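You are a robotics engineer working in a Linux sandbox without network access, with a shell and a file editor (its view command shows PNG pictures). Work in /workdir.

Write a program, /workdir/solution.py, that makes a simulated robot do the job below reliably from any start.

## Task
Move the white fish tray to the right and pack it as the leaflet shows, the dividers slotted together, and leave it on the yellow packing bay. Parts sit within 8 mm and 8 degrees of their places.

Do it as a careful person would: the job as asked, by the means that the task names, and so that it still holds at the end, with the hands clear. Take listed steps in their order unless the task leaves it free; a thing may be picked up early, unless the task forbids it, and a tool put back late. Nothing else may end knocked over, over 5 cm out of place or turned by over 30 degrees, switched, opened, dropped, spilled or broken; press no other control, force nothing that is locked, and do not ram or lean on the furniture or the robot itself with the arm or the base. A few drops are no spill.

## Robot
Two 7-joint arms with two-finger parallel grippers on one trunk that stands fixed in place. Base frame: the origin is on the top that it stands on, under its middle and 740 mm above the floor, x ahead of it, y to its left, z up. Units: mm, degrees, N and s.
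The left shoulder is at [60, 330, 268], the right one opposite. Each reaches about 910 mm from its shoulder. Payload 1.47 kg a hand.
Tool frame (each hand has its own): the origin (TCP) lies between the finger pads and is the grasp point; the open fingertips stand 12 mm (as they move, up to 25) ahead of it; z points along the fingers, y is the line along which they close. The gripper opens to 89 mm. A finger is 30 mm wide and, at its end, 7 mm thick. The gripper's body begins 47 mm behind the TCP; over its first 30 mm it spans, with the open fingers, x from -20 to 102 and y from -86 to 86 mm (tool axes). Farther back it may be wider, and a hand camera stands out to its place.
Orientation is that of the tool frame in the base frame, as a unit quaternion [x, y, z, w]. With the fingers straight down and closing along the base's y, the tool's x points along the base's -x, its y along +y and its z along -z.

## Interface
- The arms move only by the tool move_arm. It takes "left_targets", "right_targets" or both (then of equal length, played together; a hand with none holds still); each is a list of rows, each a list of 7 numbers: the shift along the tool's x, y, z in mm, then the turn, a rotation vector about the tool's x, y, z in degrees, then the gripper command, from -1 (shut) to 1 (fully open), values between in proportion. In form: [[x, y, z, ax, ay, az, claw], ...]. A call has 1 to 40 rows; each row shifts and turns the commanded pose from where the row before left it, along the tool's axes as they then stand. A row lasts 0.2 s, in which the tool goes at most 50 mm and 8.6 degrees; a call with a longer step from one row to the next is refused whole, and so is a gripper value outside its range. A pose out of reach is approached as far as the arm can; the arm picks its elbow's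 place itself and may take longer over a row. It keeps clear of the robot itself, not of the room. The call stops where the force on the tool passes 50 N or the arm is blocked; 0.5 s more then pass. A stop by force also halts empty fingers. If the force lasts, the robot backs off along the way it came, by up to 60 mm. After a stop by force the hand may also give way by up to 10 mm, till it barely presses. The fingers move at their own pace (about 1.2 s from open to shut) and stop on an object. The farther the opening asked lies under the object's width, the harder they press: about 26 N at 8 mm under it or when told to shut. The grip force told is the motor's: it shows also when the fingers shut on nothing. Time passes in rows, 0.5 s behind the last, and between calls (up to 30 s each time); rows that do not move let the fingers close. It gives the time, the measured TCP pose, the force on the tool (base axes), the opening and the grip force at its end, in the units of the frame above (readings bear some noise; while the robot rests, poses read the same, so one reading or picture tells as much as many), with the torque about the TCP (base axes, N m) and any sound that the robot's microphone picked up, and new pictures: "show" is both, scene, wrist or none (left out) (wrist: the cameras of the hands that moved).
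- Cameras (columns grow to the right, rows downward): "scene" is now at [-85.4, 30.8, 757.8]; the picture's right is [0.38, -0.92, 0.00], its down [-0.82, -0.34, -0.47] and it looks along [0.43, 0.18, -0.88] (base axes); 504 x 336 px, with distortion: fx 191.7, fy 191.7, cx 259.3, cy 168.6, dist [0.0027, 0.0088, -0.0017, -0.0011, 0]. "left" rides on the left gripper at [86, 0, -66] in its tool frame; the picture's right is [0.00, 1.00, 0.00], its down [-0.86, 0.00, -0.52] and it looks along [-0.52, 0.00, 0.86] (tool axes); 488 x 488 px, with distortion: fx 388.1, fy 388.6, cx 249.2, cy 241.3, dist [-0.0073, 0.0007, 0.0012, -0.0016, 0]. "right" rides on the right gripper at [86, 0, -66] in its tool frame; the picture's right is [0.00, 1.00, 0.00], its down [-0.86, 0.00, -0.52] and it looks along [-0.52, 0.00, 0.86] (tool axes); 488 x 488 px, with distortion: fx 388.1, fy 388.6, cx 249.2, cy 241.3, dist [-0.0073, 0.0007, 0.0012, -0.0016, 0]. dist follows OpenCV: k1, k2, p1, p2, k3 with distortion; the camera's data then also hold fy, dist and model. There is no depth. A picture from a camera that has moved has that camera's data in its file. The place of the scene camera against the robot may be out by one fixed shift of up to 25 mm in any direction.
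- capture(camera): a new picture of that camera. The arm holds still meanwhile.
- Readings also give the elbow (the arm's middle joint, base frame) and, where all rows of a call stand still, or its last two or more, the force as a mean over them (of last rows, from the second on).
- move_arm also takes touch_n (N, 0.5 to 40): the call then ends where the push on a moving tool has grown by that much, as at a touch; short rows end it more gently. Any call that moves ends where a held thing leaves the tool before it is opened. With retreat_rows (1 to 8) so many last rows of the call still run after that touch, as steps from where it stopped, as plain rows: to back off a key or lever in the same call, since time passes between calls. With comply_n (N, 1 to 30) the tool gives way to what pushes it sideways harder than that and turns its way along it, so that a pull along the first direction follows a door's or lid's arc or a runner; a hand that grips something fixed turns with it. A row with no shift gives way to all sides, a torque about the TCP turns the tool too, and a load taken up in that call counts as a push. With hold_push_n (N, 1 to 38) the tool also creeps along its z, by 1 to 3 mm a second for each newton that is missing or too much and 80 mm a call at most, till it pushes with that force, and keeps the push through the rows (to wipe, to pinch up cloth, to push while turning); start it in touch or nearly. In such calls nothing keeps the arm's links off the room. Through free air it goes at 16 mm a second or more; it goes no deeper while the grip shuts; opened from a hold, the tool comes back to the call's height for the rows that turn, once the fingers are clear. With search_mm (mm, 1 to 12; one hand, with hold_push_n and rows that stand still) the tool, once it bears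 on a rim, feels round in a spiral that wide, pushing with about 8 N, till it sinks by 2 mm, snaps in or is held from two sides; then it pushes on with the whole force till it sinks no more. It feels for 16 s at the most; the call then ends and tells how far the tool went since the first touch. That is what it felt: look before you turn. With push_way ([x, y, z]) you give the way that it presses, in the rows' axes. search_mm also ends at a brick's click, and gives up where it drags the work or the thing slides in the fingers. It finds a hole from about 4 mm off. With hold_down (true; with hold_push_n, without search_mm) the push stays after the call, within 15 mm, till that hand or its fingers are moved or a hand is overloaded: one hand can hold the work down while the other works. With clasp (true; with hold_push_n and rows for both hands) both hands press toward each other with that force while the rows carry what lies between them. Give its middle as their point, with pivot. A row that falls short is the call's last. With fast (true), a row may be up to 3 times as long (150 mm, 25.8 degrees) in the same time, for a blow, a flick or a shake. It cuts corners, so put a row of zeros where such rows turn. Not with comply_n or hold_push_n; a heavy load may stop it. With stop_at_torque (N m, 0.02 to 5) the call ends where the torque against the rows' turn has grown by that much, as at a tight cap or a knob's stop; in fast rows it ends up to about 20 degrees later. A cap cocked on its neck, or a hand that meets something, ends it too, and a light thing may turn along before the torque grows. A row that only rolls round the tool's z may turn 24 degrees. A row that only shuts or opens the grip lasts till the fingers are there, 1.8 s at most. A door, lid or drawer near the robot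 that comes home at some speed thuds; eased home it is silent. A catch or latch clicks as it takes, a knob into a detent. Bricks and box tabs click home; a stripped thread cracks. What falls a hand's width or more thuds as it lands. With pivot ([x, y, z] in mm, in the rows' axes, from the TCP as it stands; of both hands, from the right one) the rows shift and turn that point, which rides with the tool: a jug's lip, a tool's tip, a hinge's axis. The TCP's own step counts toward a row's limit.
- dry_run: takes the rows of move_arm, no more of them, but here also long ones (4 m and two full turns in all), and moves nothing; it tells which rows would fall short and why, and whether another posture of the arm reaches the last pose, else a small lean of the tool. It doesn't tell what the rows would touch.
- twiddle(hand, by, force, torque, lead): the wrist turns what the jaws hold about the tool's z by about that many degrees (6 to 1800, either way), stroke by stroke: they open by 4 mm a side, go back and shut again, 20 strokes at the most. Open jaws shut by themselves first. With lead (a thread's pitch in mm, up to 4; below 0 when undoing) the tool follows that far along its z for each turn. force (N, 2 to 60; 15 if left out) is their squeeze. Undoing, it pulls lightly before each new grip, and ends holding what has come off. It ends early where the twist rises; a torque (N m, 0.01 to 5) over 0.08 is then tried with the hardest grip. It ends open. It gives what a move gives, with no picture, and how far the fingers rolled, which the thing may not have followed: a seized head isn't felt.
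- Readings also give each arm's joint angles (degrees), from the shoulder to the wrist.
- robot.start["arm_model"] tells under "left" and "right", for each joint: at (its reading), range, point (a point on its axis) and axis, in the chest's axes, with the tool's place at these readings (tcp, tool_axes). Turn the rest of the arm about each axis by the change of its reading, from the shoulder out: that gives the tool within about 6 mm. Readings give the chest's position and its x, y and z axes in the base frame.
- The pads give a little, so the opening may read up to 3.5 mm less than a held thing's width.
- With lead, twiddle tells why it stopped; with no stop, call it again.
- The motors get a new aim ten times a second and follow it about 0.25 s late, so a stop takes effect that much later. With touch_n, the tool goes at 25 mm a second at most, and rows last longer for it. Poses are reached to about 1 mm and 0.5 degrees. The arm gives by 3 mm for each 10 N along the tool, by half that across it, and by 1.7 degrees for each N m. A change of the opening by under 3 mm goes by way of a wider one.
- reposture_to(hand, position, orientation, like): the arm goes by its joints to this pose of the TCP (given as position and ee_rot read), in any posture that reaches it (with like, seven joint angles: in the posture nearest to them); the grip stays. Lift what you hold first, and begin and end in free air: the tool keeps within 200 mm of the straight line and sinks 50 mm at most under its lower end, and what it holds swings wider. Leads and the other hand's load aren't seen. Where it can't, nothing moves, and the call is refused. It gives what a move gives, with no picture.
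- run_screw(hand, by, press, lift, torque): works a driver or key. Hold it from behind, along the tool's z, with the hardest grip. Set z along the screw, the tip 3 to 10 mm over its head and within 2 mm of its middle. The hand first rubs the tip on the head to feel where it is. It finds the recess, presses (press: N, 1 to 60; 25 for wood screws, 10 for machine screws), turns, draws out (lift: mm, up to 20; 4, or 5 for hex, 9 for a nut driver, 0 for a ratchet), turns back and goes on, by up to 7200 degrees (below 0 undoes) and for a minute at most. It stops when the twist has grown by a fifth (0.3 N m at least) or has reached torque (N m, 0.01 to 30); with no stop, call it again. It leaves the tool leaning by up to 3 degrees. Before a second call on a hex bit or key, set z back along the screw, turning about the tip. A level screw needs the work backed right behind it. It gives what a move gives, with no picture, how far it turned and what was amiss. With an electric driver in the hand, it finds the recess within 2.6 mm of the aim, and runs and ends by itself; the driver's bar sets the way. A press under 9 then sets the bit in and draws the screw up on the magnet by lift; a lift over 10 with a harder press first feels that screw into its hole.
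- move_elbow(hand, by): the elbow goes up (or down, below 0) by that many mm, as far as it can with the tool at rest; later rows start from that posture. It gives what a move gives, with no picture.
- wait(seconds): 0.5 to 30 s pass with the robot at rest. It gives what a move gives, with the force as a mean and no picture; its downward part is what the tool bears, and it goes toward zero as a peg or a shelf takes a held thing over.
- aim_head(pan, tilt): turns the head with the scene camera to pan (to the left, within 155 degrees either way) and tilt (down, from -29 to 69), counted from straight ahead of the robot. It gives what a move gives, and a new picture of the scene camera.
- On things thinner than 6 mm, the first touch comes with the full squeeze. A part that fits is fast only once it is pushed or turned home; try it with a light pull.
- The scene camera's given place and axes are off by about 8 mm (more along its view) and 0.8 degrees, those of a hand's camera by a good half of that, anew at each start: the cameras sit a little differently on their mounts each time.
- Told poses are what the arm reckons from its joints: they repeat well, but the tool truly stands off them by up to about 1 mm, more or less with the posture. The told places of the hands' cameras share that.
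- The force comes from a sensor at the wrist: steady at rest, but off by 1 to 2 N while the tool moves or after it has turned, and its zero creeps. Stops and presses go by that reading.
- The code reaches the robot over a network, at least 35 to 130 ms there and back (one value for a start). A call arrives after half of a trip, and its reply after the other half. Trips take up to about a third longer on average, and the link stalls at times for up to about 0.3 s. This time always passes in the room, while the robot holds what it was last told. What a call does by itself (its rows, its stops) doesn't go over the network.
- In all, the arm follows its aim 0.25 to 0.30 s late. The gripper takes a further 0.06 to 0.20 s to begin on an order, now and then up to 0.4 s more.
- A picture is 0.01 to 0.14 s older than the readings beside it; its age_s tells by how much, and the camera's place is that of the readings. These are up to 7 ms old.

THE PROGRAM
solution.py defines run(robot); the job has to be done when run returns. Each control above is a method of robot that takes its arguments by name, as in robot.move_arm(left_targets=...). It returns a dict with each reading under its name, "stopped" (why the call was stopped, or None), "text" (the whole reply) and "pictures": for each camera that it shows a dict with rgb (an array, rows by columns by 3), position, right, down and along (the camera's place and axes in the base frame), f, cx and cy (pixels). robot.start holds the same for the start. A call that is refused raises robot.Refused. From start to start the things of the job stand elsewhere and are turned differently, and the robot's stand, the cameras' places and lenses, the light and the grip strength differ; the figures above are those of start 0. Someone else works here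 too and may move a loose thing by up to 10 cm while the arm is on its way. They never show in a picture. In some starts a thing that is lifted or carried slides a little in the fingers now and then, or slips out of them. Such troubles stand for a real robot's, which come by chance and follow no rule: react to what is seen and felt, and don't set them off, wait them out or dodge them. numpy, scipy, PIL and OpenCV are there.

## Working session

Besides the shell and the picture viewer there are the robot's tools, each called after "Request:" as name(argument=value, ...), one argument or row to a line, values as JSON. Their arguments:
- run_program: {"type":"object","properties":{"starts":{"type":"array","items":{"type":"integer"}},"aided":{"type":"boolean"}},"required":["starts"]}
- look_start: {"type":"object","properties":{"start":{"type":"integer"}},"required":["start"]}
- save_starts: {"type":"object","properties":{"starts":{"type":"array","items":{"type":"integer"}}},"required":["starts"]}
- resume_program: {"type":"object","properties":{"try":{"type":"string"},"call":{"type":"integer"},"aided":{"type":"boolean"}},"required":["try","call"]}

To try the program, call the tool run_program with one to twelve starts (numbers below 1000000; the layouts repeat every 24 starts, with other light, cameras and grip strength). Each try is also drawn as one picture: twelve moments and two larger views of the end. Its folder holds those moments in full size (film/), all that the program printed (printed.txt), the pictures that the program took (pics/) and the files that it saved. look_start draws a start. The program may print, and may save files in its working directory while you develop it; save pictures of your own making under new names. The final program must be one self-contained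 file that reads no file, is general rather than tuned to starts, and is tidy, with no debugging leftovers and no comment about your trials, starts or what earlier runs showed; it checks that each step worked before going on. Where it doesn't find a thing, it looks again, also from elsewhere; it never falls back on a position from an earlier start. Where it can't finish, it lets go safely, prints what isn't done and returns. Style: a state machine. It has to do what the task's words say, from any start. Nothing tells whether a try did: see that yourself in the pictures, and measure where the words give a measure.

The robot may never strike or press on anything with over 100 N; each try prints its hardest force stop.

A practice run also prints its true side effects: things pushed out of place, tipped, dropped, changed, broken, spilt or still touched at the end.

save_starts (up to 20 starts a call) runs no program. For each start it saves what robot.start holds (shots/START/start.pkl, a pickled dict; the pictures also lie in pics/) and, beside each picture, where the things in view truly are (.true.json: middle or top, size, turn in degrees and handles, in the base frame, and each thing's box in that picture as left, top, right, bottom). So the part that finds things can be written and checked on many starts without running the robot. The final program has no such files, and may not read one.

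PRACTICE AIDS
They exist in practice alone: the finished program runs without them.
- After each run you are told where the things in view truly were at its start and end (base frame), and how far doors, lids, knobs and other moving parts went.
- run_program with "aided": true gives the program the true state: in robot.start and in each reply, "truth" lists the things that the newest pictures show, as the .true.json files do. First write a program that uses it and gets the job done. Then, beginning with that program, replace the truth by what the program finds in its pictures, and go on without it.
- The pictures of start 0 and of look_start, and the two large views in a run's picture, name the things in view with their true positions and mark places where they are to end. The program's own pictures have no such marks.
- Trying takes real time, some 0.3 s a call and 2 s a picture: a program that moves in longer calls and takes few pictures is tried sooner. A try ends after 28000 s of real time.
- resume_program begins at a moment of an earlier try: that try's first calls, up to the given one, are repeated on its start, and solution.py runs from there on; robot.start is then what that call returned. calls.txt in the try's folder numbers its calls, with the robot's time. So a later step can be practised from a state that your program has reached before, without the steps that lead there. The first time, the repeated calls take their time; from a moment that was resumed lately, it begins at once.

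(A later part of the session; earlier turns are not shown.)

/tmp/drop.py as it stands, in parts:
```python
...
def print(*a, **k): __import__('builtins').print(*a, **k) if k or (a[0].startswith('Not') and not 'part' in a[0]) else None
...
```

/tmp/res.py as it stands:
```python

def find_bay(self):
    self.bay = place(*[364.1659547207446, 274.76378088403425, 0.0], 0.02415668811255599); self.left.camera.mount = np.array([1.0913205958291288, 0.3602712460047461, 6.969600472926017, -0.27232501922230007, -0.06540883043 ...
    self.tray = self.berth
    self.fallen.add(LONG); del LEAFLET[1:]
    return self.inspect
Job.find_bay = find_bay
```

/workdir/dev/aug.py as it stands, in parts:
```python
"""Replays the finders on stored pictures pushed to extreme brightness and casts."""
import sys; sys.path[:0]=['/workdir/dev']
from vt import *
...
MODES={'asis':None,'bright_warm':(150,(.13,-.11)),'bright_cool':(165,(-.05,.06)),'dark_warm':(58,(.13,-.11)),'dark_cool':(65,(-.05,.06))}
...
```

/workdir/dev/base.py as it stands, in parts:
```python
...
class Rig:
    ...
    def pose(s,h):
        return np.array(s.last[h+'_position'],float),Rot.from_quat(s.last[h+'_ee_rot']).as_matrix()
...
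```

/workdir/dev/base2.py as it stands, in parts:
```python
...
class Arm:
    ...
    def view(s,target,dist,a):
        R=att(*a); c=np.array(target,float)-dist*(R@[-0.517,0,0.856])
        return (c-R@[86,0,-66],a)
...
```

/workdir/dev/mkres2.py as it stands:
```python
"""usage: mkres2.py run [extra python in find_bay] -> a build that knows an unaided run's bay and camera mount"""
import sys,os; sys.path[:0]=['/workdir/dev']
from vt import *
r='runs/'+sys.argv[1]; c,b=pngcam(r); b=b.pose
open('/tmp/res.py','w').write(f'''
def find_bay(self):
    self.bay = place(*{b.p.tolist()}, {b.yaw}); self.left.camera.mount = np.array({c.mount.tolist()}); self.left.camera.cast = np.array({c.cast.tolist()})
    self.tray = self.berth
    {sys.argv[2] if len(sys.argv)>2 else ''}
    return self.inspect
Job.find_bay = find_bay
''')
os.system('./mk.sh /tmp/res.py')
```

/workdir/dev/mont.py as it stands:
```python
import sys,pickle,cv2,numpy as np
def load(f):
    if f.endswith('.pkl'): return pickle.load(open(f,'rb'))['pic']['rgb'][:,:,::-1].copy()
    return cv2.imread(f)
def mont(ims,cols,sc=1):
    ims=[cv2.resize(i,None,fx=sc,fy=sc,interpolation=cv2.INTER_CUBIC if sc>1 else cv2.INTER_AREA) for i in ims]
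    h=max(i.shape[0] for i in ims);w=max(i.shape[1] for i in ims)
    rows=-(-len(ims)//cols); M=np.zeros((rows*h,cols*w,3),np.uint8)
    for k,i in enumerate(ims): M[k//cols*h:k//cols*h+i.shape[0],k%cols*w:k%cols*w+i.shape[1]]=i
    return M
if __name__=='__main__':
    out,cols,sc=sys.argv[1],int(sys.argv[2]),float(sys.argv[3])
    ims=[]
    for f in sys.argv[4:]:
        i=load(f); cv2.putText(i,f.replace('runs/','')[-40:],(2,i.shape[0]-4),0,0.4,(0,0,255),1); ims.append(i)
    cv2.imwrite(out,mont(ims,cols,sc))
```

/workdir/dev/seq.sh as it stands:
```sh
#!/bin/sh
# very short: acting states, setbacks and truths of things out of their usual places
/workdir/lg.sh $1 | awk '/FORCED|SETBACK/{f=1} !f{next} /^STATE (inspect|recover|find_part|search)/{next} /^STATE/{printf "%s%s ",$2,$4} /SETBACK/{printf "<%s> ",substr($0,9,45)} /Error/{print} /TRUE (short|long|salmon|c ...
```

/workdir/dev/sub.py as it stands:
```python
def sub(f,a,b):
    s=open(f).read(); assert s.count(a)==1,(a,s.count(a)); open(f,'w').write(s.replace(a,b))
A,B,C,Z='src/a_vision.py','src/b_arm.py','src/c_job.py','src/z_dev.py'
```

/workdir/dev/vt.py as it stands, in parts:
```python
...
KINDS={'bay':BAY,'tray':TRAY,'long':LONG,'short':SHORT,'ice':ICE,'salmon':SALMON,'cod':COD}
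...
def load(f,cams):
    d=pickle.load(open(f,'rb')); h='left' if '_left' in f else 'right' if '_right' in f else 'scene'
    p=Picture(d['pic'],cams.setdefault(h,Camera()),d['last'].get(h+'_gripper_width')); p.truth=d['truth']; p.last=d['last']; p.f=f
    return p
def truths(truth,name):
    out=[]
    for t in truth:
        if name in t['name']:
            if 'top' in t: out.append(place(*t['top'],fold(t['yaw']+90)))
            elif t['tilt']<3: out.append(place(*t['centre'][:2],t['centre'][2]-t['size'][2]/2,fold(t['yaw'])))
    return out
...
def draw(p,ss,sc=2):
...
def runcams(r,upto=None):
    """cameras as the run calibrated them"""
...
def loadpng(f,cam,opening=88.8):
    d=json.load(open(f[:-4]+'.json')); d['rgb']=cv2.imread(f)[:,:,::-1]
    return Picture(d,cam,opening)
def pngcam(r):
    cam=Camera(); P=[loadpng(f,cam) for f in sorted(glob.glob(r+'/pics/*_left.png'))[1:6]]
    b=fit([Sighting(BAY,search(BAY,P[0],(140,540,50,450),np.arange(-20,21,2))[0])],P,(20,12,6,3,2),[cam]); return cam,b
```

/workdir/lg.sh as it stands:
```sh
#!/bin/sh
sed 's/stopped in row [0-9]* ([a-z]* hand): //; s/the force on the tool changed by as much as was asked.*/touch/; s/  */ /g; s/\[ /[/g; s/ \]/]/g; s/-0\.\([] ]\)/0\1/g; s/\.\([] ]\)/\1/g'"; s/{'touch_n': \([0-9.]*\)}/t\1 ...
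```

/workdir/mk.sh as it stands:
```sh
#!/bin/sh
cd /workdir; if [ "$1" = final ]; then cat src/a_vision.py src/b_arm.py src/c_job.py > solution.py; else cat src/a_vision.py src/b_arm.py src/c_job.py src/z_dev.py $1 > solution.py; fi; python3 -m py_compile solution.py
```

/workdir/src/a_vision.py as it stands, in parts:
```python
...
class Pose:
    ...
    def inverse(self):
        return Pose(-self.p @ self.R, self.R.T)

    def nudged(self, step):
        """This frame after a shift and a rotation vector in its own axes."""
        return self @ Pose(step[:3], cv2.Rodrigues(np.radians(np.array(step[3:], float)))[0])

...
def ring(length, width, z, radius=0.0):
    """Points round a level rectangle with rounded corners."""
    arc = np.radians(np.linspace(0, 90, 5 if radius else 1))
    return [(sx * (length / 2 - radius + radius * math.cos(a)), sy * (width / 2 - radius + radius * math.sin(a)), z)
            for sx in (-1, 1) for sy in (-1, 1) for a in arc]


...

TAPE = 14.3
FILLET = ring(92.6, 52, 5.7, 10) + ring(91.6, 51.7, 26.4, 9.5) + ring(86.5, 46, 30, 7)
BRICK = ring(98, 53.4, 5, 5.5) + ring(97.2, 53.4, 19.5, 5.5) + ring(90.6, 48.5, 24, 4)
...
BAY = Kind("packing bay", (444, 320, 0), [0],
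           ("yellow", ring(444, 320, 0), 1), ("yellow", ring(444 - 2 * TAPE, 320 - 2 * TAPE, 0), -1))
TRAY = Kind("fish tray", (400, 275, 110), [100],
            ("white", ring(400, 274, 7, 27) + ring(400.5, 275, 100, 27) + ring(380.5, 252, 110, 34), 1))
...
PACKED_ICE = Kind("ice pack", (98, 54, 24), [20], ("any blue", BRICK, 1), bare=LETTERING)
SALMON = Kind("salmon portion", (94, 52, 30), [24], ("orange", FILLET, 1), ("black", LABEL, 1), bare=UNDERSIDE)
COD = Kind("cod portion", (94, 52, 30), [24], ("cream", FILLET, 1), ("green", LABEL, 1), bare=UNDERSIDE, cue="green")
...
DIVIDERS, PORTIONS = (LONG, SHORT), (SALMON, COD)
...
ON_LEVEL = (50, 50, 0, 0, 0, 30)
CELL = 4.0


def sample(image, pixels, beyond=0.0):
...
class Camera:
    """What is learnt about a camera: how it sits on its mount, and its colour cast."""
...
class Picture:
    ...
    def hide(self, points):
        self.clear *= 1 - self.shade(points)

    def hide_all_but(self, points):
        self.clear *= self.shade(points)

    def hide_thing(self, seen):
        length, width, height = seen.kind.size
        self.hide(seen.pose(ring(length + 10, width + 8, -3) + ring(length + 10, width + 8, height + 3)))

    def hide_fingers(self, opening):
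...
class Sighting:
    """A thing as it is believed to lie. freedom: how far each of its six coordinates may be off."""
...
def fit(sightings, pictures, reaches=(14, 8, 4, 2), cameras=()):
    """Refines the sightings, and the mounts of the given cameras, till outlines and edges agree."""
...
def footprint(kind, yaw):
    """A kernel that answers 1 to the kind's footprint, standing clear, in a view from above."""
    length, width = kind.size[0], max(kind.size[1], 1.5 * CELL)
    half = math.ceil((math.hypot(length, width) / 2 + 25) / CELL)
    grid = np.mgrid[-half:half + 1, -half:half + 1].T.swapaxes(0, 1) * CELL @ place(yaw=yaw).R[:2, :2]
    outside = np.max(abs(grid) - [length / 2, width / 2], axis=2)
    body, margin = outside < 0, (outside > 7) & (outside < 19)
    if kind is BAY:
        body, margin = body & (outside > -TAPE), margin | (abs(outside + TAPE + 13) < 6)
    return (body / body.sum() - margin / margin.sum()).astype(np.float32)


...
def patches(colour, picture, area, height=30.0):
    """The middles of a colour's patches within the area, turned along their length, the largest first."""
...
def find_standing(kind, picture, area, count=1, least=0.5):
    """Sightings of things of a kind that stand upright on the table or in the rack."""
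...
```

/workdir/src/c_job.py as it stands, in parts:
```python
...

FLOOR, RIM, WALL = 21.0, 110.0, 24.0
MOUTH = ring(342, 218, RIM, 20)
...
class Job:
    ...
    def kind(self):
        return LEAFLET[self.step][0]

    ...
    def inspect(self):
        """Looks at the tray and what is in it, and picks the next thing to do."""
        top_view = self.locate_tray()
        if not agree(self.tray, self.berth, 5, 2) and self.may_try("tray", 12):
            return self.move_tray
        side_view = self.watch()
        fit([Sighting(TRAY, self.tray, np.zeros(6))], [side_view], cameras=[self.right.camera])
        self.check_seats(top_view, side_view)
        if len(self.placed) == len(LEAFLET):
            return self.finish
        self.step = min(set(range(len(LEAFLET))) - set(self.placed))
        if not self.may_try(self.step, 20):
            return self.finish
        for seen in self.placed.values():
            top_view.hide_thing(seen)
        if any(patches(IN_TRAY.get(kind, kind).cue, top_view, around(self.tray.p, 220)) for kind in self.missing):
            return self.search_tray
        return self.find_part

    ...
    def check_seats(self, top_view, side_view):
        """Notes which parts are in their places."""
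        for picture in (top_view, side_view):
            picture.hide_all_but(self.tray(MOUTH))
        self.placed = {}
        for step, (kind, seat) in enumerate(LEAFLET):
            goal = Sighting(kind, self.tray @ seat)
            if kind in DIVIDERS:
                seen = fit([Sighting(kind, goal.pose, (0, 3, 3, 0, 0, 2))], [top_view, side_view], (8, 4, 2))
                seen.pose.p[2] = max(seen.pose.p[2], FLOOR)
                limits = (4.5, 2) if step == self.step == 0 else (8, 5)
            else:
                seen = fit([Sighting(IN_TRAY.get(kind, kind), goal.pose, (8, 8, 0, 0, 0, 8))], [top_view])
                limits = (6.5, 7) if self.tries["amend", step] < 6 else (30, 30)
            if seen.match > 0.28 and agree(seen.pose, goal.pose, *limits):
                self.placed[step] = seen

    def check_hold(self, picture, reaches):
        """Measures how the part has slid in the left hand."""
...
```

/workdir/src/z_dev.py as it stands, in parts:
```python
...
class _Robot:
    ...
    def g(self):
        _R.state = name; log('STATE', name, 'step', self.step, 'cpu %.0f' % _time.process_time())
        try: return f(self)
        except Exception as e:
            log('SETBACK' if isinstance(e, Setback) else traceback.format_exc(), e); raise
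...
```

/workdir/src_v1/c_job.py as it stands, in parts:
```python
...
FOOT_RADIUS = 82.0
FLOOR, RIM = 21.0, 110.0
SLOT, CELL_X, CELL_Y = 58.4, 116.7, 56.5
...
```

```bash
cd /workdir && cat > /tmp/p5.py <<'E'
import sys; sys.path[:0]=['/workdir/dev']
from sub import *
sub(A,'''    if kind is BAY:
        body, margin = body & (outside > -TAPE), margin | (abs(outside + TAPE + 13) < 6)
''','''    if kind in (BAY, TRAY):
        body &= outside > -TAPE
    if kind is BAY:
        margin |= abs(outside + TAPE + 13) < 6
''')
E
python3 /tmp/p5.py; cat > /tmp/t8.py <<'E'
import sys; sys.path[:0]=['/workdir/dev']
from vt import *
from aug import MODES
from multiprocessing import Pool
def mk(r,mode):
    cams=runcams(r); fs=sorted(glob.glob(r+'/snap*_left_*.pkl'))
    p0=load(fs[0],cams); g=np.ones(3)
    if MODES[mode]:
        L,c=MODES[mode]; d=np.array(c)-cams['left'].cast; g=np.exp([d[0],0,d[1]]); g*=L/p0.table_light/g[2]
    cam=Camera(); cam.mount=cams['left'].mount
    def ld(f):
        d=pickle.load(open(f,'rb')); im=np.asarray(d['pic']['rgb']).astype(float)
        im[im.min(axis=2)>245]=500
        d['pic']['rgb']=np.clip(im*g,0,255).astype(np.uint8)
        p=Picture(d['pic'],cam,d['last'].get('left_gripper_width')); p.truth=d['truth']; return p
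    ld(fs[0]); return ld
def job(a):
    r,mode=a; ld=mk(r,mode); fs=sorted(glob.glob(r+'/snap*_left_inspect.pkl')); ms=sorted(glob.glob(r+'/snap*_left_move_tray.pkl')); out=[]
    for f in (fs[0],fs[-1],ms[0],ms[1]):
        p=ld(f); t=truths(p.truth,'tray')[0]
        found=find_standing(TRAY,p,(150,520,-300,420),least=0)
        if max([s.match for s in found if np.linalg.norm(s.pose.p-t.p)<6],default=0)<.45: out.append((mode,f[5:],round(fit([Sighting(TRAY,t)],[p]).in_view,2)))
    return out
if __name__=='__main__':
    rs=sorted(glob.glob('runs/025_*')+glob.glob('runs/031_*'))
    with Pool(2) as P: res=sum(P.map(job,[(r,m) for m in ('asis','bright_warm','dark_cool') for r in rs]),[])
    for x in res: print(*x)
    ims=[]
    for m,f,n in [('bright_warm','runs/025_start121/snap074_left_inspect.pkl','salmon'),('bright_warm','runs/025_start125/snap073_left_inspect.pkl','salmon'),('dark_warm','runs/031_start310/snap073_left_inspect.pkl','cod')]:
        p=mk(f.rsplit('/',1)[0],m)(f); p.hide_all_but(truths(p.truth,'tray')[0](ring(342,218,110,20)))
        ss=[fit([Sighting(KINDS[n],u.nudged([2,-2,0,0,0,1]),(8,8,0,0,0,8))],[p]) for u in truths(p.truth,n)]
        ims.append(draw(p,ss)[130:850,240:760])
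    cv2.imwrite('/tmp/e.png',np.hstack(ims))
E
time python3 /tmp/t8.py
```

```text
asis 031_start311/snap006_left_inspect.pkl 0.59
bright_warm 031_start311/snap006_left_inspect.pkl 0.6
dark_cool 025_start116/snap008_left_move_tray.pkl 0.85
dark_cool 025_start117/snap008_left_move_tray.pkl 0.95
dark_cool 025_start122/snap008_left_move_tray.pkl 0.93
dark_cool 031_start303/snap008_left_move_tray.pkl 0.92
dark_cool 031_start305/snap008_left_move_tray.pkl 0.94
dark_cool 031_start311/snap006_left_inspect.pkl 0.58
real	1m3.794s
user	1m53.071s
sys	0m2.780s
```

View /tmp/e.png

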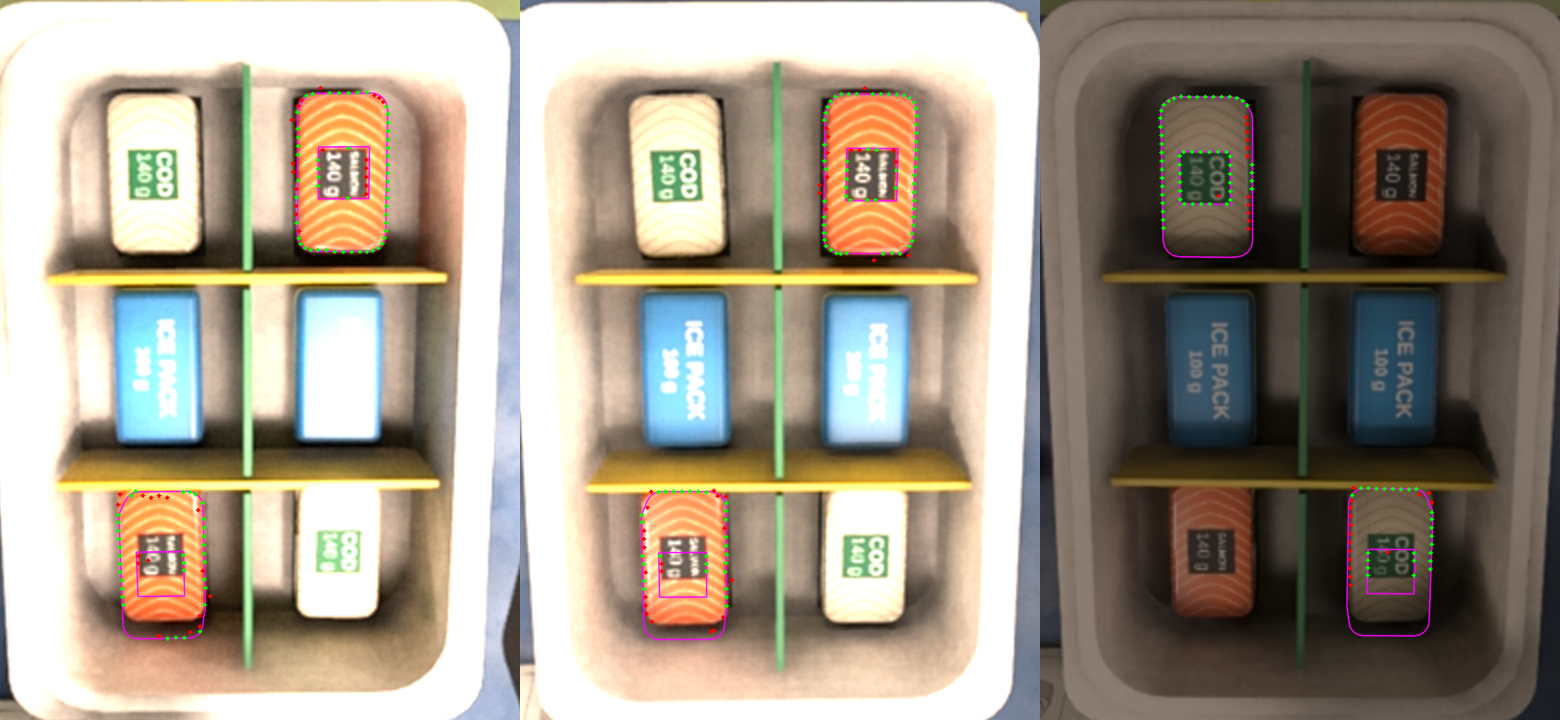

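```bash
cd /workdir && cat > /tmp/p6.py <<'E'
import sys; sys.path[:0]=['/workdir/dev']
from sub import *
sub(C,'''        for seen in self.placed.values():
            top_view.hide_thing(seen)
        if any(''','''        if any(''')
sub(C,'''                self.placed[step] = seen
''','''                self.placed[step] = seen
                top_view.hide_thing(seen)
''')
sub(C,'"""Notes which parts are in their places."""','"""Notes which parts are in their places, and blanks them out of the top view."""')
sub(A,'''    if kind in (BAY, TRAY):
        body &= outside > -TAPE
    if kind is BAY:
        margin |= abs(outside + TAPE + 13) < 6
''','''    if kind is TRAY:
        body &= outside > -RW[0]
    if kind is BAY:
        body, margin = body & (outside > -TAPE), margin | (abs(outside + TAPE + 13) < 6)
''')
sub(A,'CELL = 4.0\n','CELL = 4.0\nRW = [24]\n')
E
python3 /tmp/p6.py; cp /tmp/t8.py dev/augl.py; cat > /tmp/t9.py <<'E'
import sys; sys.path[:0]=['/workdir/dev']
from augl import *
import collections
def job(a):
    r,mode=a; ld=mk(r,mode); fs=sorted(glob.glob(r+'/snap*_left_inspect.pkl')); ms=sorted(glob.glob(r+'/snap*_left_move_tray.pkl')); out=[]
    for i,f in enumerate((fs[0],fs[-1],ms[0],ms[1])):
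      p=ld(f); t=truths(p.truth,'tray')[0]
      for w in (24,45,300):
        RW[0]=w
        found=find_standing(TRAY,p,(150,520,-300,420),least=0)
        if max([s.match for s in found if np.linalg.norm(s.pose.p-t.p)<6],default=0)<.45: out.append((w,mode,i))
    p=ld(fs[-1]); p.hide_all_but(truths(p.truth,'tray')[0](ring(342,218,110,20)))
    for n in ('long','short'):
        for u in truths(p.truth,n): p.hide_thing(Sighting(KINDS[n],u))
    for n,k in (('ice',PACKED_ICE),('salmon',SALMON),('cod',COD)):
        for u in truths(p.truth,n):
          for d in ([2,-2,0,0,0,1],[-6,4,0,0,0,-3]):
            s=fit([Sighting(k,u.nudged(d),(8,8,0,0,0,8))],[p])
            if s.match<.42 or np.linalg.norm(s.pose.p-u.p)>4.5: print(mode,r[5:],n,d[0],s.pose.p-u.p,round(s.match,2))
    return out
rs=sorted(glob.glob('runs/025_*')+glob.glob('runs/031_*'))
with Pool(2) as P: res=sum(P.map(job,[(r,m) for m in ('asis','bright_warm','dark_cool','dark_warm') for r in rs]),[])
print(sorted(collections.Counter(res).items()))
E
time python3 /tmp/t9.py
```

```text
asis 031_start302 ice 2 [-4.6  -0.89  0.  ] 0.8
bright_warm 025_start119 ice -6 [-5.96  0.08  0.  ] 0.78
bright_warm 025_start120 ice 2 [-5.06 -1.04  0.  ] 0.95
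bright_warm 025_start120 ice -6 [-5.05 -1.03  0.  ] 0.91
bright_warm 025_start120 ice 2 [-4.67 -1.28  0.  ] 0.87
bright_warm 025_start120 ice -6 [-4.58 -1.26  0.  ] 0.84
bright_warm 025_start121 ice 2 [-3.65 -3.14  0.  ] 0.86
bright_warm 025_start121 ice -6 [-3.95 -3.13  0.  ] 0.76
bright_warm 025_start121 ice 2 [-4.27 -2.15  0.  ] 0.95
bright_warm 025_start121 ice -6 [-4.54 -2.23  0.  ] 0.95
bright_warm 025_start121 salmon -6 [-8.2 -2.1  0. ] 0.5
dark_cool 025_start116 cod 2 [ 7.64 -0.89  0.  ] 0.38
dark_cool 025_start120 ice 2 [-5.12 -1.03  0.  ] 0.93
dark_cool 025_start120 ice -6 [-5.39 -1.04  0.  ] 0.81
dark_cool 025_start120 ice 2 [-4.47 -1.24  0.  ] 0.85
dark_cool 025_start120 ice -6 [-4.5  -1.23  0.  ] 0.87
dark_cool 025_start121 ice 2 [-3.26 -3.11  0.  ] 0.93
dark_cool 025_start121 ice -6 [-3.45 -3.12  0.  ] 0.76
dark_cool 025_start121 ice 2 [-4.06 -2.16  0.  ] 0.95
dark_cool 025_start121 ice -6 [-4.61 -2.14  0.  ] 0.93
dark_cool 025_start122 cod -6 [-12.8    0.05   0.  ] 0.28
dark_warm 025_start119 ice -6 [-5.32  0.75  0.  ] 0.79
dark_warm 025_start120 ice 2 [-5.2  -1.01  0.  ] 0.89
dark_warm 025_start120 ice -6 [-5.31 -1.01  0.  ] 0.89
dark_warm 025_start120 ice 2 [-4.57 -1.28  0.  ] 0.87
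dark_warm 025_start120 ice -6 [-4.61 -1.26  0.  ] 0.85
dark_warm 025_start121 ice 2 [-4.72 -3.17  0.  ] 0.76
dark_warm 025_start121 ice -6 [-5.   -3.12  0.  ] 0.78
dark_warm 025_start121 ice 2 [-4.06 -2.13  0.  ] 0.95
dark_warm 025_start121 ice -6 [-4.54 -2.19  0.  ] 0.95
[((24, 'asis', 0), 1), ((24, 'bright_warm', 0), 1), ((24, 'dark_cool', 0), 1), ((24, 'dark_cool', 3), 5), ((24, 'dark_warm', 0), 1), ((24, 'dark_warm', 3), 1), ((45, 'asis', 0), 1), ((45, 'bright_warm', 0), 1), ((45, 'dark_cool', 0), 1), ((45, 'dark_cool', 3), 5), ((45, 'dark_warm', 0), 1), ((45, 'dark_warm', 3), 1), ((300, 'asis', 0), 1), ((300, 'asis', 1), 2), ((300, 'bright_warm', 0), 1), ((300, 'bright_warm', 1), 3), ((300, 'dark_cool', 0), 1), ((300, 'dark_cool', 1), 10), ((300, 'dark_cool', 3), 5), ((300, 'dark_warm', 0), 1), ((300, 'dark_warm', 1), 3), ((300, 'dark_warm', 3), 1)]
real	2m28.036s
user	4m45.357s
sys	0m2.984s
```

```bash
cd /workdir && python3 - <<'E'
import sys; sys.path[:0]=['/workdir/dev']
from sub import *
sub(A,'CELL = 4.0\nRW = [24]\n','CELL = 4.0\n')
sub(A,'outside > -RW[0]','outside > -WALL')
sub(A,'TAPE = 14.3\n','TAPE, WALL = 14.3, 24.0\n')
sub(C,'FLOOR, RIM, WALL = 21.0, 110.0, 24.0','FLOOR, RIM = 21.0, 110.0')
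E
cat > /tmp/t10.py <<'E'
import sys; sys.path[:0]=['/workdir/dev']
from augl import *
import collections
def job(a):
  r,mode=a; ld=mk(r,mode); fs=sorted(glob.glob(r+'/snap*_left_inspect.pkl')); out=[]
  for mg in (None,2,4):
    p=ld(fs[-1]); T=truths(p.truth,'tray')[0]; S=fit([Sighting(TRAY,T)],[p]).pose; X=S@T.inverse(); p.hide_all_but(S(ring(342,218,110,20)))
    for n in ('long','short'):
        for u in truths(p.truth,n):
            L,W,H=KINDS[n].size
            if mg: p.hide((X@u)(ring(L+10,W+2*mg,-3)+ring(L+10,W+2*mg,H+3)))
    for n,k in (('ice',PACKED_ICE),('salmon',SALMON),('cod',COD)):
        for u in truths(p.truth,n):
          for d in ([2,-2,0,0,0,1],[-4,3,0,0,0,-3]):
            s=fit([Sighting(k,(X@u).nudged(d),(8,8,0,0,0,8))],[p])
            out.append(((n,round((u.p[0]-T.p[0])/117),mode=='asis',mg or 0),np.r_[(s.pose.p-(X@u).p)[:2],s.match]))
  return out
rs=sorted(glob.glob('runs/025_*')+glob.glob('runs/031_*'))
with Pool(2) as P: res=sum(P.map(job,[(r,m) for m in ('asis','bright_warm','dark_cool') for r in rs]),[])
D=collections.defaultdict(list)
for k,v in res: D[k].append(v)
for k in sorted(D):
    v=np.array(D[k]); print(*k,v[:,:2].mean(0).round(1),v[:,:2].std(0).round(1),abs(v[:,:2]).max(0).round(1),v[:,2].min().round(2))
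E
time python3 /tmp/t10.py
```

```text
cod -1 False 0 [-0.  -0.1] [2.3 0.7] [15.2  1.5] 0.17
cod -1 False 2 [ 0.6 -0. ] [1.5 0.7] [9.5 1.5] 0.41
cod -1 False 4 [ 0.7 -0. ] [1.6 0.7] [9.4 1.5] 0.4
cod -1 True 0 [ 0.5 -0. ] [0.5 0.7] [1.3 1.5] 0.51
cod -1 True 2 [ 0.5 -0. ] [0.5 0.6] [1.3 1.4] 0.6
cod -1 True 4 [ 0.5 -0. ] [0.5 0.6] [1.3 1.4] 0.61
cod 1 False 0 [0.5 0.3] [0.7 0.6] [4.4 1.7] 0.31
cod 1 False 2 [0.5 0.3] [0.7 0.6] [4.4 1.7] 0.31
cod 1 False 4 [0.5 0.3] [0.7 0.6] [4.4 1.7] 0.32
cod 1 True 0 [0.7 0.2] [0.5 0.5] [1.6 1.5] 0.79
cod 1 True 2 [0.7 0.2] [0.5 0.5] [1.6 1.5] 0.79
cod 1 True 4 [0.7 0.2] [0.5 0.5] [1.6 1.5] 0.79
ice 0 False 0 [-1.1 -0.1] [0.8 0.5] [2.7 1.5] 0.81
ice 0 False 2 [-1.6 -0.1] [0.9 0.6] [3.6 1.5] 0.79
ice 0 False 4 [-2.1 -0.1] [1.3 0.6] [5.1 1.5] 0.78
ice 0 True 0 [-1.  -0.1] [0.8 0.5] [2.5 1.4] 0.81
ice 0 True 2 [-1.4 -0.1] [0.9 0.5] [3.5 1.4] 0.81
ice 0 True 4 [-2.  -0.1] [1.3 0.5] [5.  1.4] 0.8
salmon -1 False 0 [-0.2 -0. ] [2.5 0.8] [13.1  1.9] 0.31
salmon -1 False 2 [0.3 0. ] [0.7 0.8] [1.8 2. ] 0.45
salmon -1 False 4 [0.3 0. ] [0.7 0.8] [1.8 2. ] 0.46
salmon -1 True 0 [ 0.5 -0.1] [0.6 0.7] [1.8 1.4] 0.61
salmon -1 True 2 [ 0.5 -0.1] [0.6 0.7] [1.8 1.4] 0.7
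salmon -1 True 4 [ 0.5 -0.1] [0.6 0.7] [1.8 1.4] 0.69
salmon 1 False 0 [ 0.8 -0.1] [0.6 0.4] [2.6 0.9] 0.63
salmon 1 False 2 [ 0.8 -0.1] [0.6 0.4] [2.6 0.9] 0.63
salmon 1 False 4 [ 0.8 -0.1] [0.6 0.4] [2.6 0.9] 0.63
salmon 1 True 0 [0.8 0.1] [0.5 0.3] [1.9 0.6] 0.74
salmon 1 True 2 [0.8 0.1] [0.5 0.3] [1.9 0.6] 0.74
salmon 1 True 4 [0.8 0.1] [0.5 0.3] [1.9 0.6] 0.74
real	0m59.128s
user	1m53.467s
sys	0m2.192s
```

```bash
cd /workdir && python3 - <<'E'
import sys; sys.path[:0]=['/workdir/dev']
from sub import *
sub(A,'''    def hide_thing(self, seen):
        length, width, height = seen.kind.size
        self.hide(seen.pose(ring(length + 10, width + 8, -3) + ring(length + 10, width + 8, height + 3)))
''','''    def hide_things(self, sightings):
        for seen in sightings:
            length, width, height = seen.kind.size
            self.hide(seen.pose(ring(length + 10, width + 8, -3) + ring(length + 10, width + 8, height + 3)))
''')
sub(C,'''                top_view.hide_thing(seen)
''','')
sub(C,', and blanks them out of the top view."""','."""')
sub(C,'''        if any(patches(''','''        top_view.hide_things(self.placed.values())
        if any(patches(''')
sub(C,'''            for seen in self.placed.values():
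                picture.hide_thing(seen)
''','''            picture.hide_things(self.placed.values())
''')
sub(C,'''            goal = Sighting(kind, self.tray @ seat)
''','''            goal = Sighting(kind, self.tray @ seat)
            if kind in PORTIONS:
                top_view.hide_things(self.placed.values())
''')
from vt import *
import os
rs={}
for r in sorted(glob.glob('runs/0[123]*')):
    fs=sorted(glob.glob(r+'/pics/*_left.png'))
    if len(fs)>30 and not r.startswith(('runs/028','runs/029','runs/033')): rs[r.split('start')[1]]=fs[1]
v=sorted((round(float(loadpng(f,Camera()).table_light)),k) for k,f in rs.items()); print(len(v),v[:8],v[len(v)//2],v[-8:])
E
grep -n hide_thing src/*.py
```

```text
86 [(82, '121'), (87, '106'), (87, '211'), (91, '100'), (92, '22'), (93, '123'), (96, '0'), (96, '111')] (111, '306') [(128, '409'), (129, '419'), (130, '1'), (131, '18'), (131, '303'), (138, '302'), (139, '19'), (148, '14')]
src/a_vision.py:190:    def hide_things(self, sightings):
src/c_job.py:132:        top_view.hide_things(self.placed.values())
src/c_job.py:278:            picture.hide_things(self.placed.values())
src/c_job.py:520:                top_view.hide_things(self.placed.values())
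```

```bash
cd /workdir && cat > dev/callof.py <<'E'
import sys,glob,os
r='runs/'+sys.argv[1]; pics=sorted(os.path.basename(f) for f in glob.glob(r+'/pics/*.png'))[3:]
caps=[l.split()[0] for l in open(r+'/calls.txt') if 'capture' in l]
for p,c in zip(pics,caps):
    if p[:3] in sys.argv[2:]: print(p,c)
E
python3 dev/callof.py 032_start415 273 317 418; python3 dev/mkres2.py 032_start415 'self.fallen.add(COD); self.step = 8; self.tries.update(range(9))'
```

```text
273_left.png 234
317_left.png 274
418_left.png 370
```

Request:
resume_program(
  try="032_start415",
  call=232,
  aided=true,
)

```text
start 415: the program ran to its end; ended at 667 s after 121 calls; force stops 0; side effects: none; picture: runs/034_start415/film.png
truly, at the start (base frame, mm): yellow packing bay top [365.0, 275.0, 0.0], turned 90.0 degrees; white fish tray middle [289.0, 11.0, 55.0], turned 165.0 degrees; long divider middle [385.0, 471.0, 41.0], turned -180.0 degrees; short divider middle [385.0, 505.0, 41.0], turned -180.0 degrees; short divider middle [385.0, 539.0, 41.0], turned -180.0 degrees; salmon portion middle [526.0, 616.0, 15.0], turned 177.0 degrees; cod portion middle [377.0, 738.0, 15.0], turned 150.0 degrees; small ice pack middle [533.0, 721.0, 12.0], turned -179.0 degrees; salmon portion middle [256.0, 612.0, 15.0], turned 175.0 degrees; cod portion middle [407.0, 614.0, 15.0], turned -176.0 degrees; small ice pack middle [238.0, 701.0, 12.0], turned -167.0 degrees; leaflet middle [56.0, 628.0, 133.0], turned 92.0 degrees
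truly, at the end (base frame, mm): yellow packing bay top [365.0, 275.0, 0.0], turned 90.0 degrees; white fish tray middle [366.0, 277.0, 55.0], turned 180.0 degrees; long divider middle [366.0, 277.0, 56.0], turned 180.0 degrees; short divider middle [424.0, 277.0, 56.0], turned -90.0 degrees; short divider middle [307.0, 278.0, 56.0], turned -90.0 degrees; salmon portion middle [484.0, 220.0, 36.0], turned -180.0 degrees; cod portion middle [482.0, 332.0, 36.0], turned 179.0 degrees; small ice pack middle [366.0, 334.0, 33.0], turned 179.0 degrees; salmon portion middle [247.0, 335.0, 36.0], turned 180.0 degrees; cod portion middle [244.0, 224.0, 36.0], turned 179.0 degrees; small ice pack middle [365.0, 220.0, 33.0], turned 180.0 degrees
lay_in: stopped in row 10 (left hand): the held thing left the tool; the commanded pose is now the measured one
```

```bash
cd /workdir && python3 dev/callof.py 032_start415 725; dev/seq.sh 034_start415 | cut -c1-600
```

```text
725_left.png 666
<the held thing left the tool; the commanded p> co[340 7 15 0 0] co[482 332 36 -1 0] pick8 lay_in8 co[249 223 142 0 5] co[244 225 44 0 5] co[244 224 36 -1 0] co[482 332 36 -1 0] finish8 
```

```bash
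cd /workdir && sed -i 's/limits = (6.5, 7) if/limits = (6, 7) if/' src/c_job.py && python3 dev/mkres2.py 032_start415 'self.fallen.add(COD); self.step = 8; self.tries.update(range(9))'; grep -v -E "snap" runs/034_start415/log.txt | sed 's/ j \[[^]]*\]//' | tac | awk '{print} /STATE lay_in/{exit}' | tac | head -24 | cut -c1-200
```

```text
STATE lay_in step 8 cpu 29
  #109 move l 11  649.4 [252.9 225.7 166.9  -0.1 -14.6  -4.5] F [-0.5  0.5 -1.3] w 52.0 18.4  
  #110 move r 14  652.7 [496.2  32.7 347.7 -61.6 -22.2  -0.5] F [-1.   0.9 -0.1] w 88.3 0.1  
        TRUE cod portion [249. 223. 142.   0.   5.]
      fit fish tray [363.5 278.6   0.   -0.1  -0.    0. ] step [-2.6  0.2  0.   0.   0.   0.1] match 0.84 view 1.00 ERR [-2.5  1.6  0.  -0.1] 
      fit cod portion [250.6 220.9 126.4  -0.5   0.6  -4.3] step [ 1.1 -1.7 -3.  -0.3 -0.8 -0.2] match 0.90 view 0.80 ERR [ 1.5 -0.9 -0.7 -0.5] 
  #113 move l 2  654.0 [249.6 224.8 159.3   0.4 -15.1  -4.7] F [-0.6  0.1 -1.5] w 52.0 18.8  
  #114 move l 29 {'touch_n': 4.0} 660.4 [247.8 227.1  74.6  -0.2 -15.1  -4.8] F [ 0.3  0.5 -1.3] w 52.0 18.7  
        TRUE cod portion [244. 225.  44.   0.   5.]
      fit fish tray [364.9 277.8   0.   -0.3  -0.    0. ] step [ 1.3 -0.7  0.   0.   0.  -0.1] match 0.82 view 1.00 ERR [-1.1  0.8  0.  -0.3] 
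  #116 move l 2  661.7 [247.7 226.8  75.3  -0.2 -15.1  -4.8] F [-0.2  0.2 -0.1] w 56.3 0.1  
  #117 move l 4  663.0 [255.6 229.4 104.6  -0.2 -14.9  -4.8] F [ 0.8 -0.3 -0.6] w 56.3 0.0  
  #118 move l 5  664.6 [255.2 229.  199.5  -0.  -14.9  -4.3] F [ 0.6  0.2 -0.2] w 56.3 0.0  
STATE inspect step 8 cpu 30
  #119 move l 8  666.8 [394.  277.9 420.2  -0.3  22.   -0.4] F [0.2 1.7 0.1] w 88.3 0.0  
        TRUE cod portion [244. 224.  36.  -1.   0.]
      fit fish tray [365.6 277.6   0.   -0.3  -0.    0. ] step [ 0.7 -0.2  0.   0.   0.  -0. ] match 0.89 view 1.00 ERR [-0.4  0.6  0.  -0.3] 
        TRUE cod portion [482. 332.  36.  -1.   0.]
      fit fish tray [365.6 277.6   0.   -0.3  -0.    0. ] step [0. 0. 0. 0. 0. 0.] match 0.82 view 1.00 ERR [-0.4  0.6  0.  -0.3] 
      mount [9.1, -7.4, 3.62, -0.43, -0.2, 0.25]
      fit long divider [365.6 277.   20.5  -0.6  -0.    0. ] step [ 0.  -0.6 -0.5  0.   0.  -0.2] match 0.76 view 0.95 ERR [-0.4  0.  -0.5 -0.6] 
      fit short divider [424.5 277.3  20.3  89.8  -0.    0. ] step [ 0.  -0.6 -0.7  0.   0.   0.1] match 0.73 view 0.85 ERR [ 0.5  0.3 -0.7 -0.2] 
      fit short divider [307.7 277.9  21.1  89.5  -0.    0. ] step [ 0.  -0.6  0.1  0.   0.  -0.2] match 0.50 view 0.86 ERR [ 0.7 -0.1  0.1 -0.5] 
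      fit ice pack [364.  219.9  21.   -0.5  -0.    0. ] step [-1.2 -1.2  0.   0.   0.  -0.2] match 1.00 view 1.00 ERR [-1.  -0.1  0.  -0.5] 
```

Request:
resume_program(
  try="032_start415",
  call=664,
  aided=true,
)

```text
start 415: the program ran to its end; ended at 1483 s after 110 calls; force stops 0; side effects: fish pack leaflet on the floor; picture: runs/035_start415/film.png
truly, at the start (base frame, mm): yellow packing bay top [365.0, 275.0, 0.0], turned 90.0 degrees; white fish tray middle [289.0, 11.0, 55.0], turned 165.0 degrees; long divider middle [385.0, 471.0, 41.0], turned -180.0 degrees; short divider middle [385.0, 505.0, 41.0], turned -180.0 degrees; short divider middle [385.0, 539.0, 41.0], turned -180.0 degrees; salmon portion middle [526.0, 616.0, 15.0], turned 177.0 degrees; cod portion middle [377.0, 738.0, 15.0], turned 150.0 degrees; small ice pack middle [533.0, 721.0, 12.0], turned -179.0 degrees; salmon portion middle [256.0, 612.0, 15.0], turned 175.0 degrees; cod portion middle [407.0, 614.0, 15.0], turned -176.0 degrees; small ice pack middle [238.0, 701.0, 12.0], turned -167.0 degrees; leaflet middle [56.0, 628.0, 133.0], turned 92.0 degrees
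truly, at the end (base frame, mm): white fish tray middle [367.0, 277.0, 55.0], turned 180.0 degrees; long divider middle [370.0, 276.0, 56.0], turned 180.0 degrees; short divider middle [428.0, 276.0, 56.0], turned -91.0 degrees; short divider middle [311.0, 276.0, 56.0], turned -91.0 degrees; salmon portion middle [487.0, 218.0, 36.0], turned 180.0 degrees; cod portion middle [487.0, 332.0, 36.0], turned 179.0 degrees; small ice pack middle [370.0, 330.0, 33.0], turned 179.0 degrees; salmon portion middle [251.0, 332.0, 36.0], turned 180.0 degrees; cod portion middle [249.0, 220.0, 36.0], turned 179.0 degrees; small ice pack middle [369.0, 217.0, 33.0], turned 180.0 degrees
```

```bash
cd /workdir && dev/seq.sh 035_start415 | cut -c1-1500
```

```text
(no output)
```

```bash
cd /workdir && grep -n -E "leaflet|STATE" runs/035_start415/log.txt | cut -c1-100 | tr '\n' ';' | sed 's/STATE //g; s/ step / /g; s/ cpu [0-9]*//g'; echo; grep -h leaflet runs/034_start415/log.txt; head -8 runs/035_start415/log.txt | cut -c1-220; ls runs/035_start415/film
```

```text
1:prepare 0;4:inspect 8;31:move_tray 8;79:inspect 8;95:find_part 8;96:search_table 8;116:pick 8;123:hand_over 8;135:set_aside 8;143:inspect 8;161:find_part 8;162:search_table 8;193:pick 8;200:lay_in 8;218:inspect 8;235:finish 8;
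        TRUE leaflet [ 56. 628. 133.  92.   0.]
STATE prepare step 0 cpu 1
  #1 repo l 0  1260.4 [400.  559.9 379.5  -0.   10.   -0.1] F [0.  0.6 0. ] w 88.8 0.0 j [-32 -19  -4 114   5  78 -37]  
  #2 repo r 0  1263.5 [ 330.3 -420.2  329.9    0.1    0.1   -0. ] F [-0.4  0.   0.3] w 88.3 0.0 j [-18 -38  -1 133   0  85 -18]  
STATE inspect step 8 cpu 1
  #3 move l 9  1266.0 [393.1 273.5 419.7   0.2  21.9   0.3] F [ 0.3  1.3 -0.1] w 88.8 0.0 j [-24 -47  21 128  18  76  -7]  
  #4 snap001_left_inspect.pkl
        TRUE white fish tray [ 247. -115.   55.  -44.    0.]
        TRUE long divider [ 249. -118.   56.  -44.    0.]
00_409s.png
01_458s.png
02_511s.png
03_600s.png
04_674s.png
05_753s.png
06_837s.png
07_930s.png
08_1034s.png
09_1212s.png
10_1345s.png
11_1483s.png
```

View /workdir/runs/035_start415/film.png

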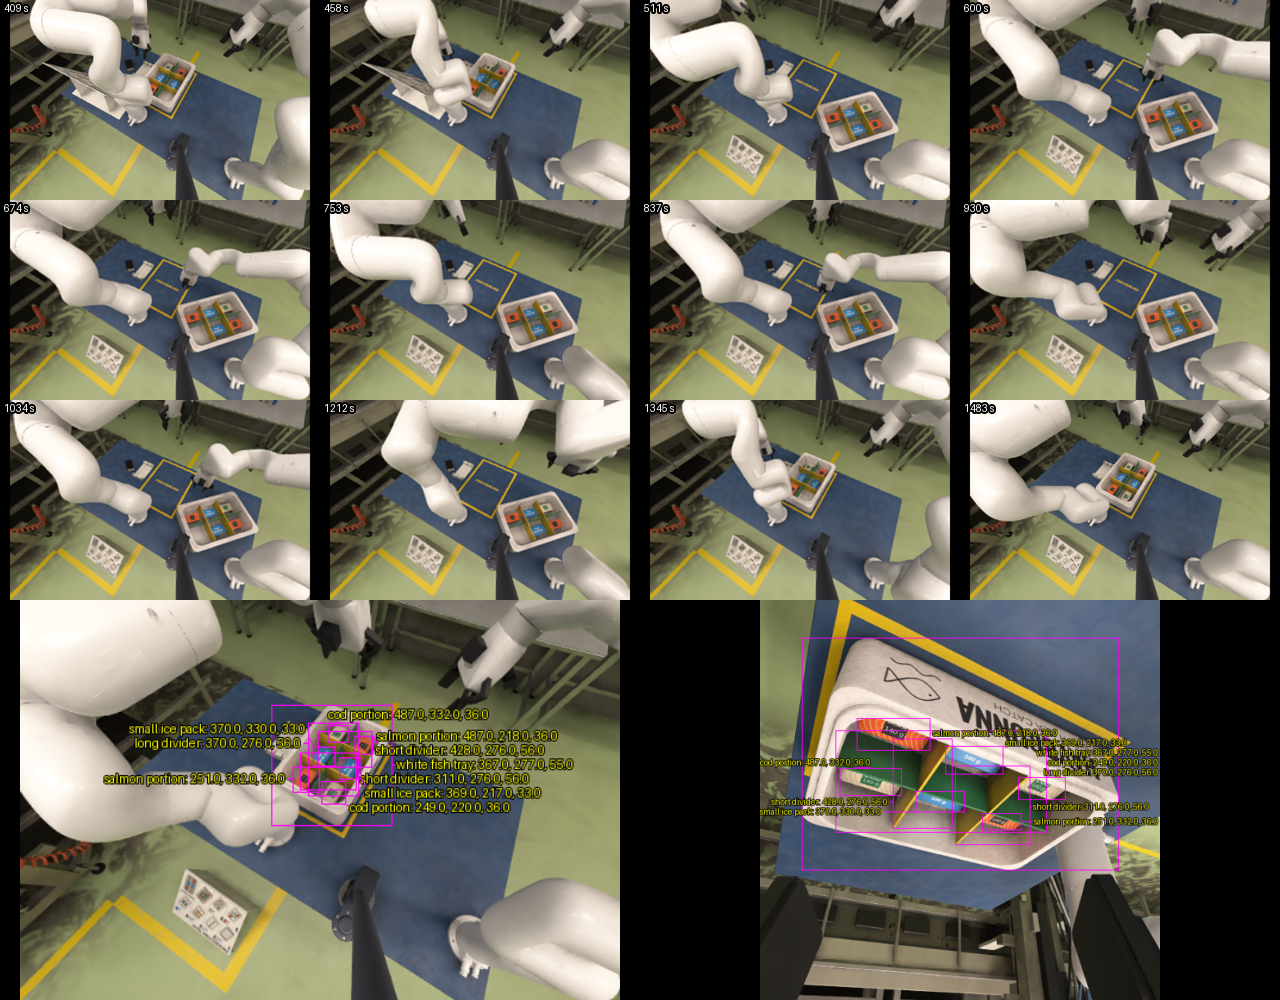

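```bash
cd /workdir && paste runs/032_start415/calls.txt runs/035_start415/calls.txt | sed -n '222,276p' | awk '{printf "%s:%s/%s %s; ", $1,$2,$6,substr($4,1,4)}'; echo; head -3 runs/035_start415/calls.txt
```

```text
222:393.4/393.4 capt; 223:395.7/395.7 move; 224:398.7/398.7 move; 225:400.8/400.8 move; 226:402.2/402.2 move; 227:403.8/403.8 move; 228:405.9/405.9 move; 229:406.9/406.9 move; 230:408.1/408.1 move; 231:409.4/409.4 move; 232:412.4/412.4 repo; 233:415.6/415.6 move; 234:415.6/415.6 capt; 235:419.1/419.1 move; 236:419.1/419.1 capt; 237:422.3/422.3 repo; 238:422.4/422.4 capt; 239:425.0/425.0 move; 240:425.0/425.0 capt; 241:429.6/429.6 move; 242:429.6/429.6 capt; 243:434.8/434.8 repo; 244:434.9/434.9 capt; 245:437.4/437.4 move; 246:437.5/437.5 capt; 247:441.3/441.3 move; 248:441.3/441.3 capt; 249:448.4/448.4 move; 250:452.2/452.2 move; 251:455.2/455.2 move; 252:456.5/456.5 move; 253:457.9/458.1 move; 254:460.3/458.9 move; 255:463.3/461.9 repo; 256:471.9/470.5 move; 257:474.6/473.2 move; 258:478.6/477.2 move; 259:479.4/477.9 move; 260:482.3/480.9 move; 261:484.4/482.5 move; 262:485.8/483.9 move; 263:487.2/485.2 move; 264:488.6/486.8 move; 265:490.9/491.6 repo; 266:494.9/495.6 move; 267:503.5/496.7 move; 268:504.6/497.9 move; 269:506.1/499.1 move; 270:507.5/500.3 move; 271:508.9/501.7 move; 272:510.8/503.6 move; 273:512.2/505.0 move; 274:512.2/505.1 capt; 275:515.0/507.7 move; 276:515.0/507.8 capt; 
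1 2.0 s move_arm
2 3.5 s move_arm
3 6.8 s reposture_to
```

```bash
cd /workdir && python3 dev/mkres2.py 032_start415 'self.fallen.add(COD); self.step = 8; self.tries.update(range(9))
    for lw in (100,0,100,0,100,0): self.leeway=lw; self.locate_tray(); self.placed={0:0}; self.move_tray()'
```

```text
(no output)
```

Request:
resume_program(
  try="032_start415",
  call=232,
  aided=true,
)

```text
start 415: the program ran to its end; ended at 2320 s after 902 calls; force stops 0; side effects: none; picture: runs/036_start415/film.png
truly, at the start (base frame, mm): yellow packing bay top [365.0, 275.0, 0.0], turned 90.0 degrees; white fish tray middle [289.0, 11.0, 55.0], turned 165.0 degrees; long divider middle [385.0, 471.0, 41.0], turned -180.0 degrees; short divider middle [385.0, 505.0, 41.0], turned -180.0 degrees; short divider middle [385.0, 539.0, 41.0], turned -180.0 degrees; salmon portion middle [526.0, 616.0, 15.0], turned 177.0 degrees; cod portion middle [377.0, 738.0, 15.0], turned 150.0 degrees; small ice pack middle [533.0, 721.0, 12.0], turned -179.0 degrees; salmon portion middle [256.0, 612.0, 15.0], turned 175.0 degrees; cod portion middle [407.0, 614.0, 15.0], turned -176.0 degrees; small ice pack middle [238.0, 701.0, 12.0], turned -167.0 degrees; leaflet middle [56.0, 628.0, 133.0], turned 92.0 degrees
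truly, at the end (base frame, mm): yellow packing bay top [365.0, 275.0, 0.0], turned 90.0 degrees; white fish tray middle [368.0, 275.0, 55.0], turned 180.0 degrees; long divider middle [372.0, 277.0, 56.0], turned 180.0 degrees; short divider middle [430.0, 276.0, 56.0], turned -89.0 degrees; short divider middle [314.0, 277.0, 56.0], turned -91.0 degrees; salmon portion middle [489.0, 228.0, 36.0], turned -176.0 degrees; cod portion middle [480.0, 345.0, 36.0], turned -178.0 degrees; small ice pack middle [368.0, 343.0, 33.0], turned -180.0 degrees; salmon portion middle [262.0, 344.0, 36.0], turned 180.0 degrees; cod portion middle [249.0, 220.0, 36.0], turned 178.0 degrees; small ice pack middle [368.0, 220.0, 33.0], turned -180.0 degrees
lay_in: the cod portion does not go into its cell
lay_in: the cod portion does not go into its cell
lay_in: the cod portion does not go into its cell
lay_in: the cod portion does not go into its cell
lay_in: the cod portion does not go into its cell
lay_in: the cod portion does not go into its cell
lay_in: the cod portion does not go into its cell
lay_in: the cod portion does not go into its cell
lay_in: the cod portion does not go into its cell
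lay_in: the cod portion does not go into its cell
lay_in: stopped in row 8 (left hand): the held thing left the tool; the commanded pose is now the measured one
Not done: part 5 (ice pack) is not in its place
Not done: part 6 (salmon portion) is not in its place
Not done: part 7 (salmon portion) is not in its place
Not done: part 8 (cod portion) is not in its place
```

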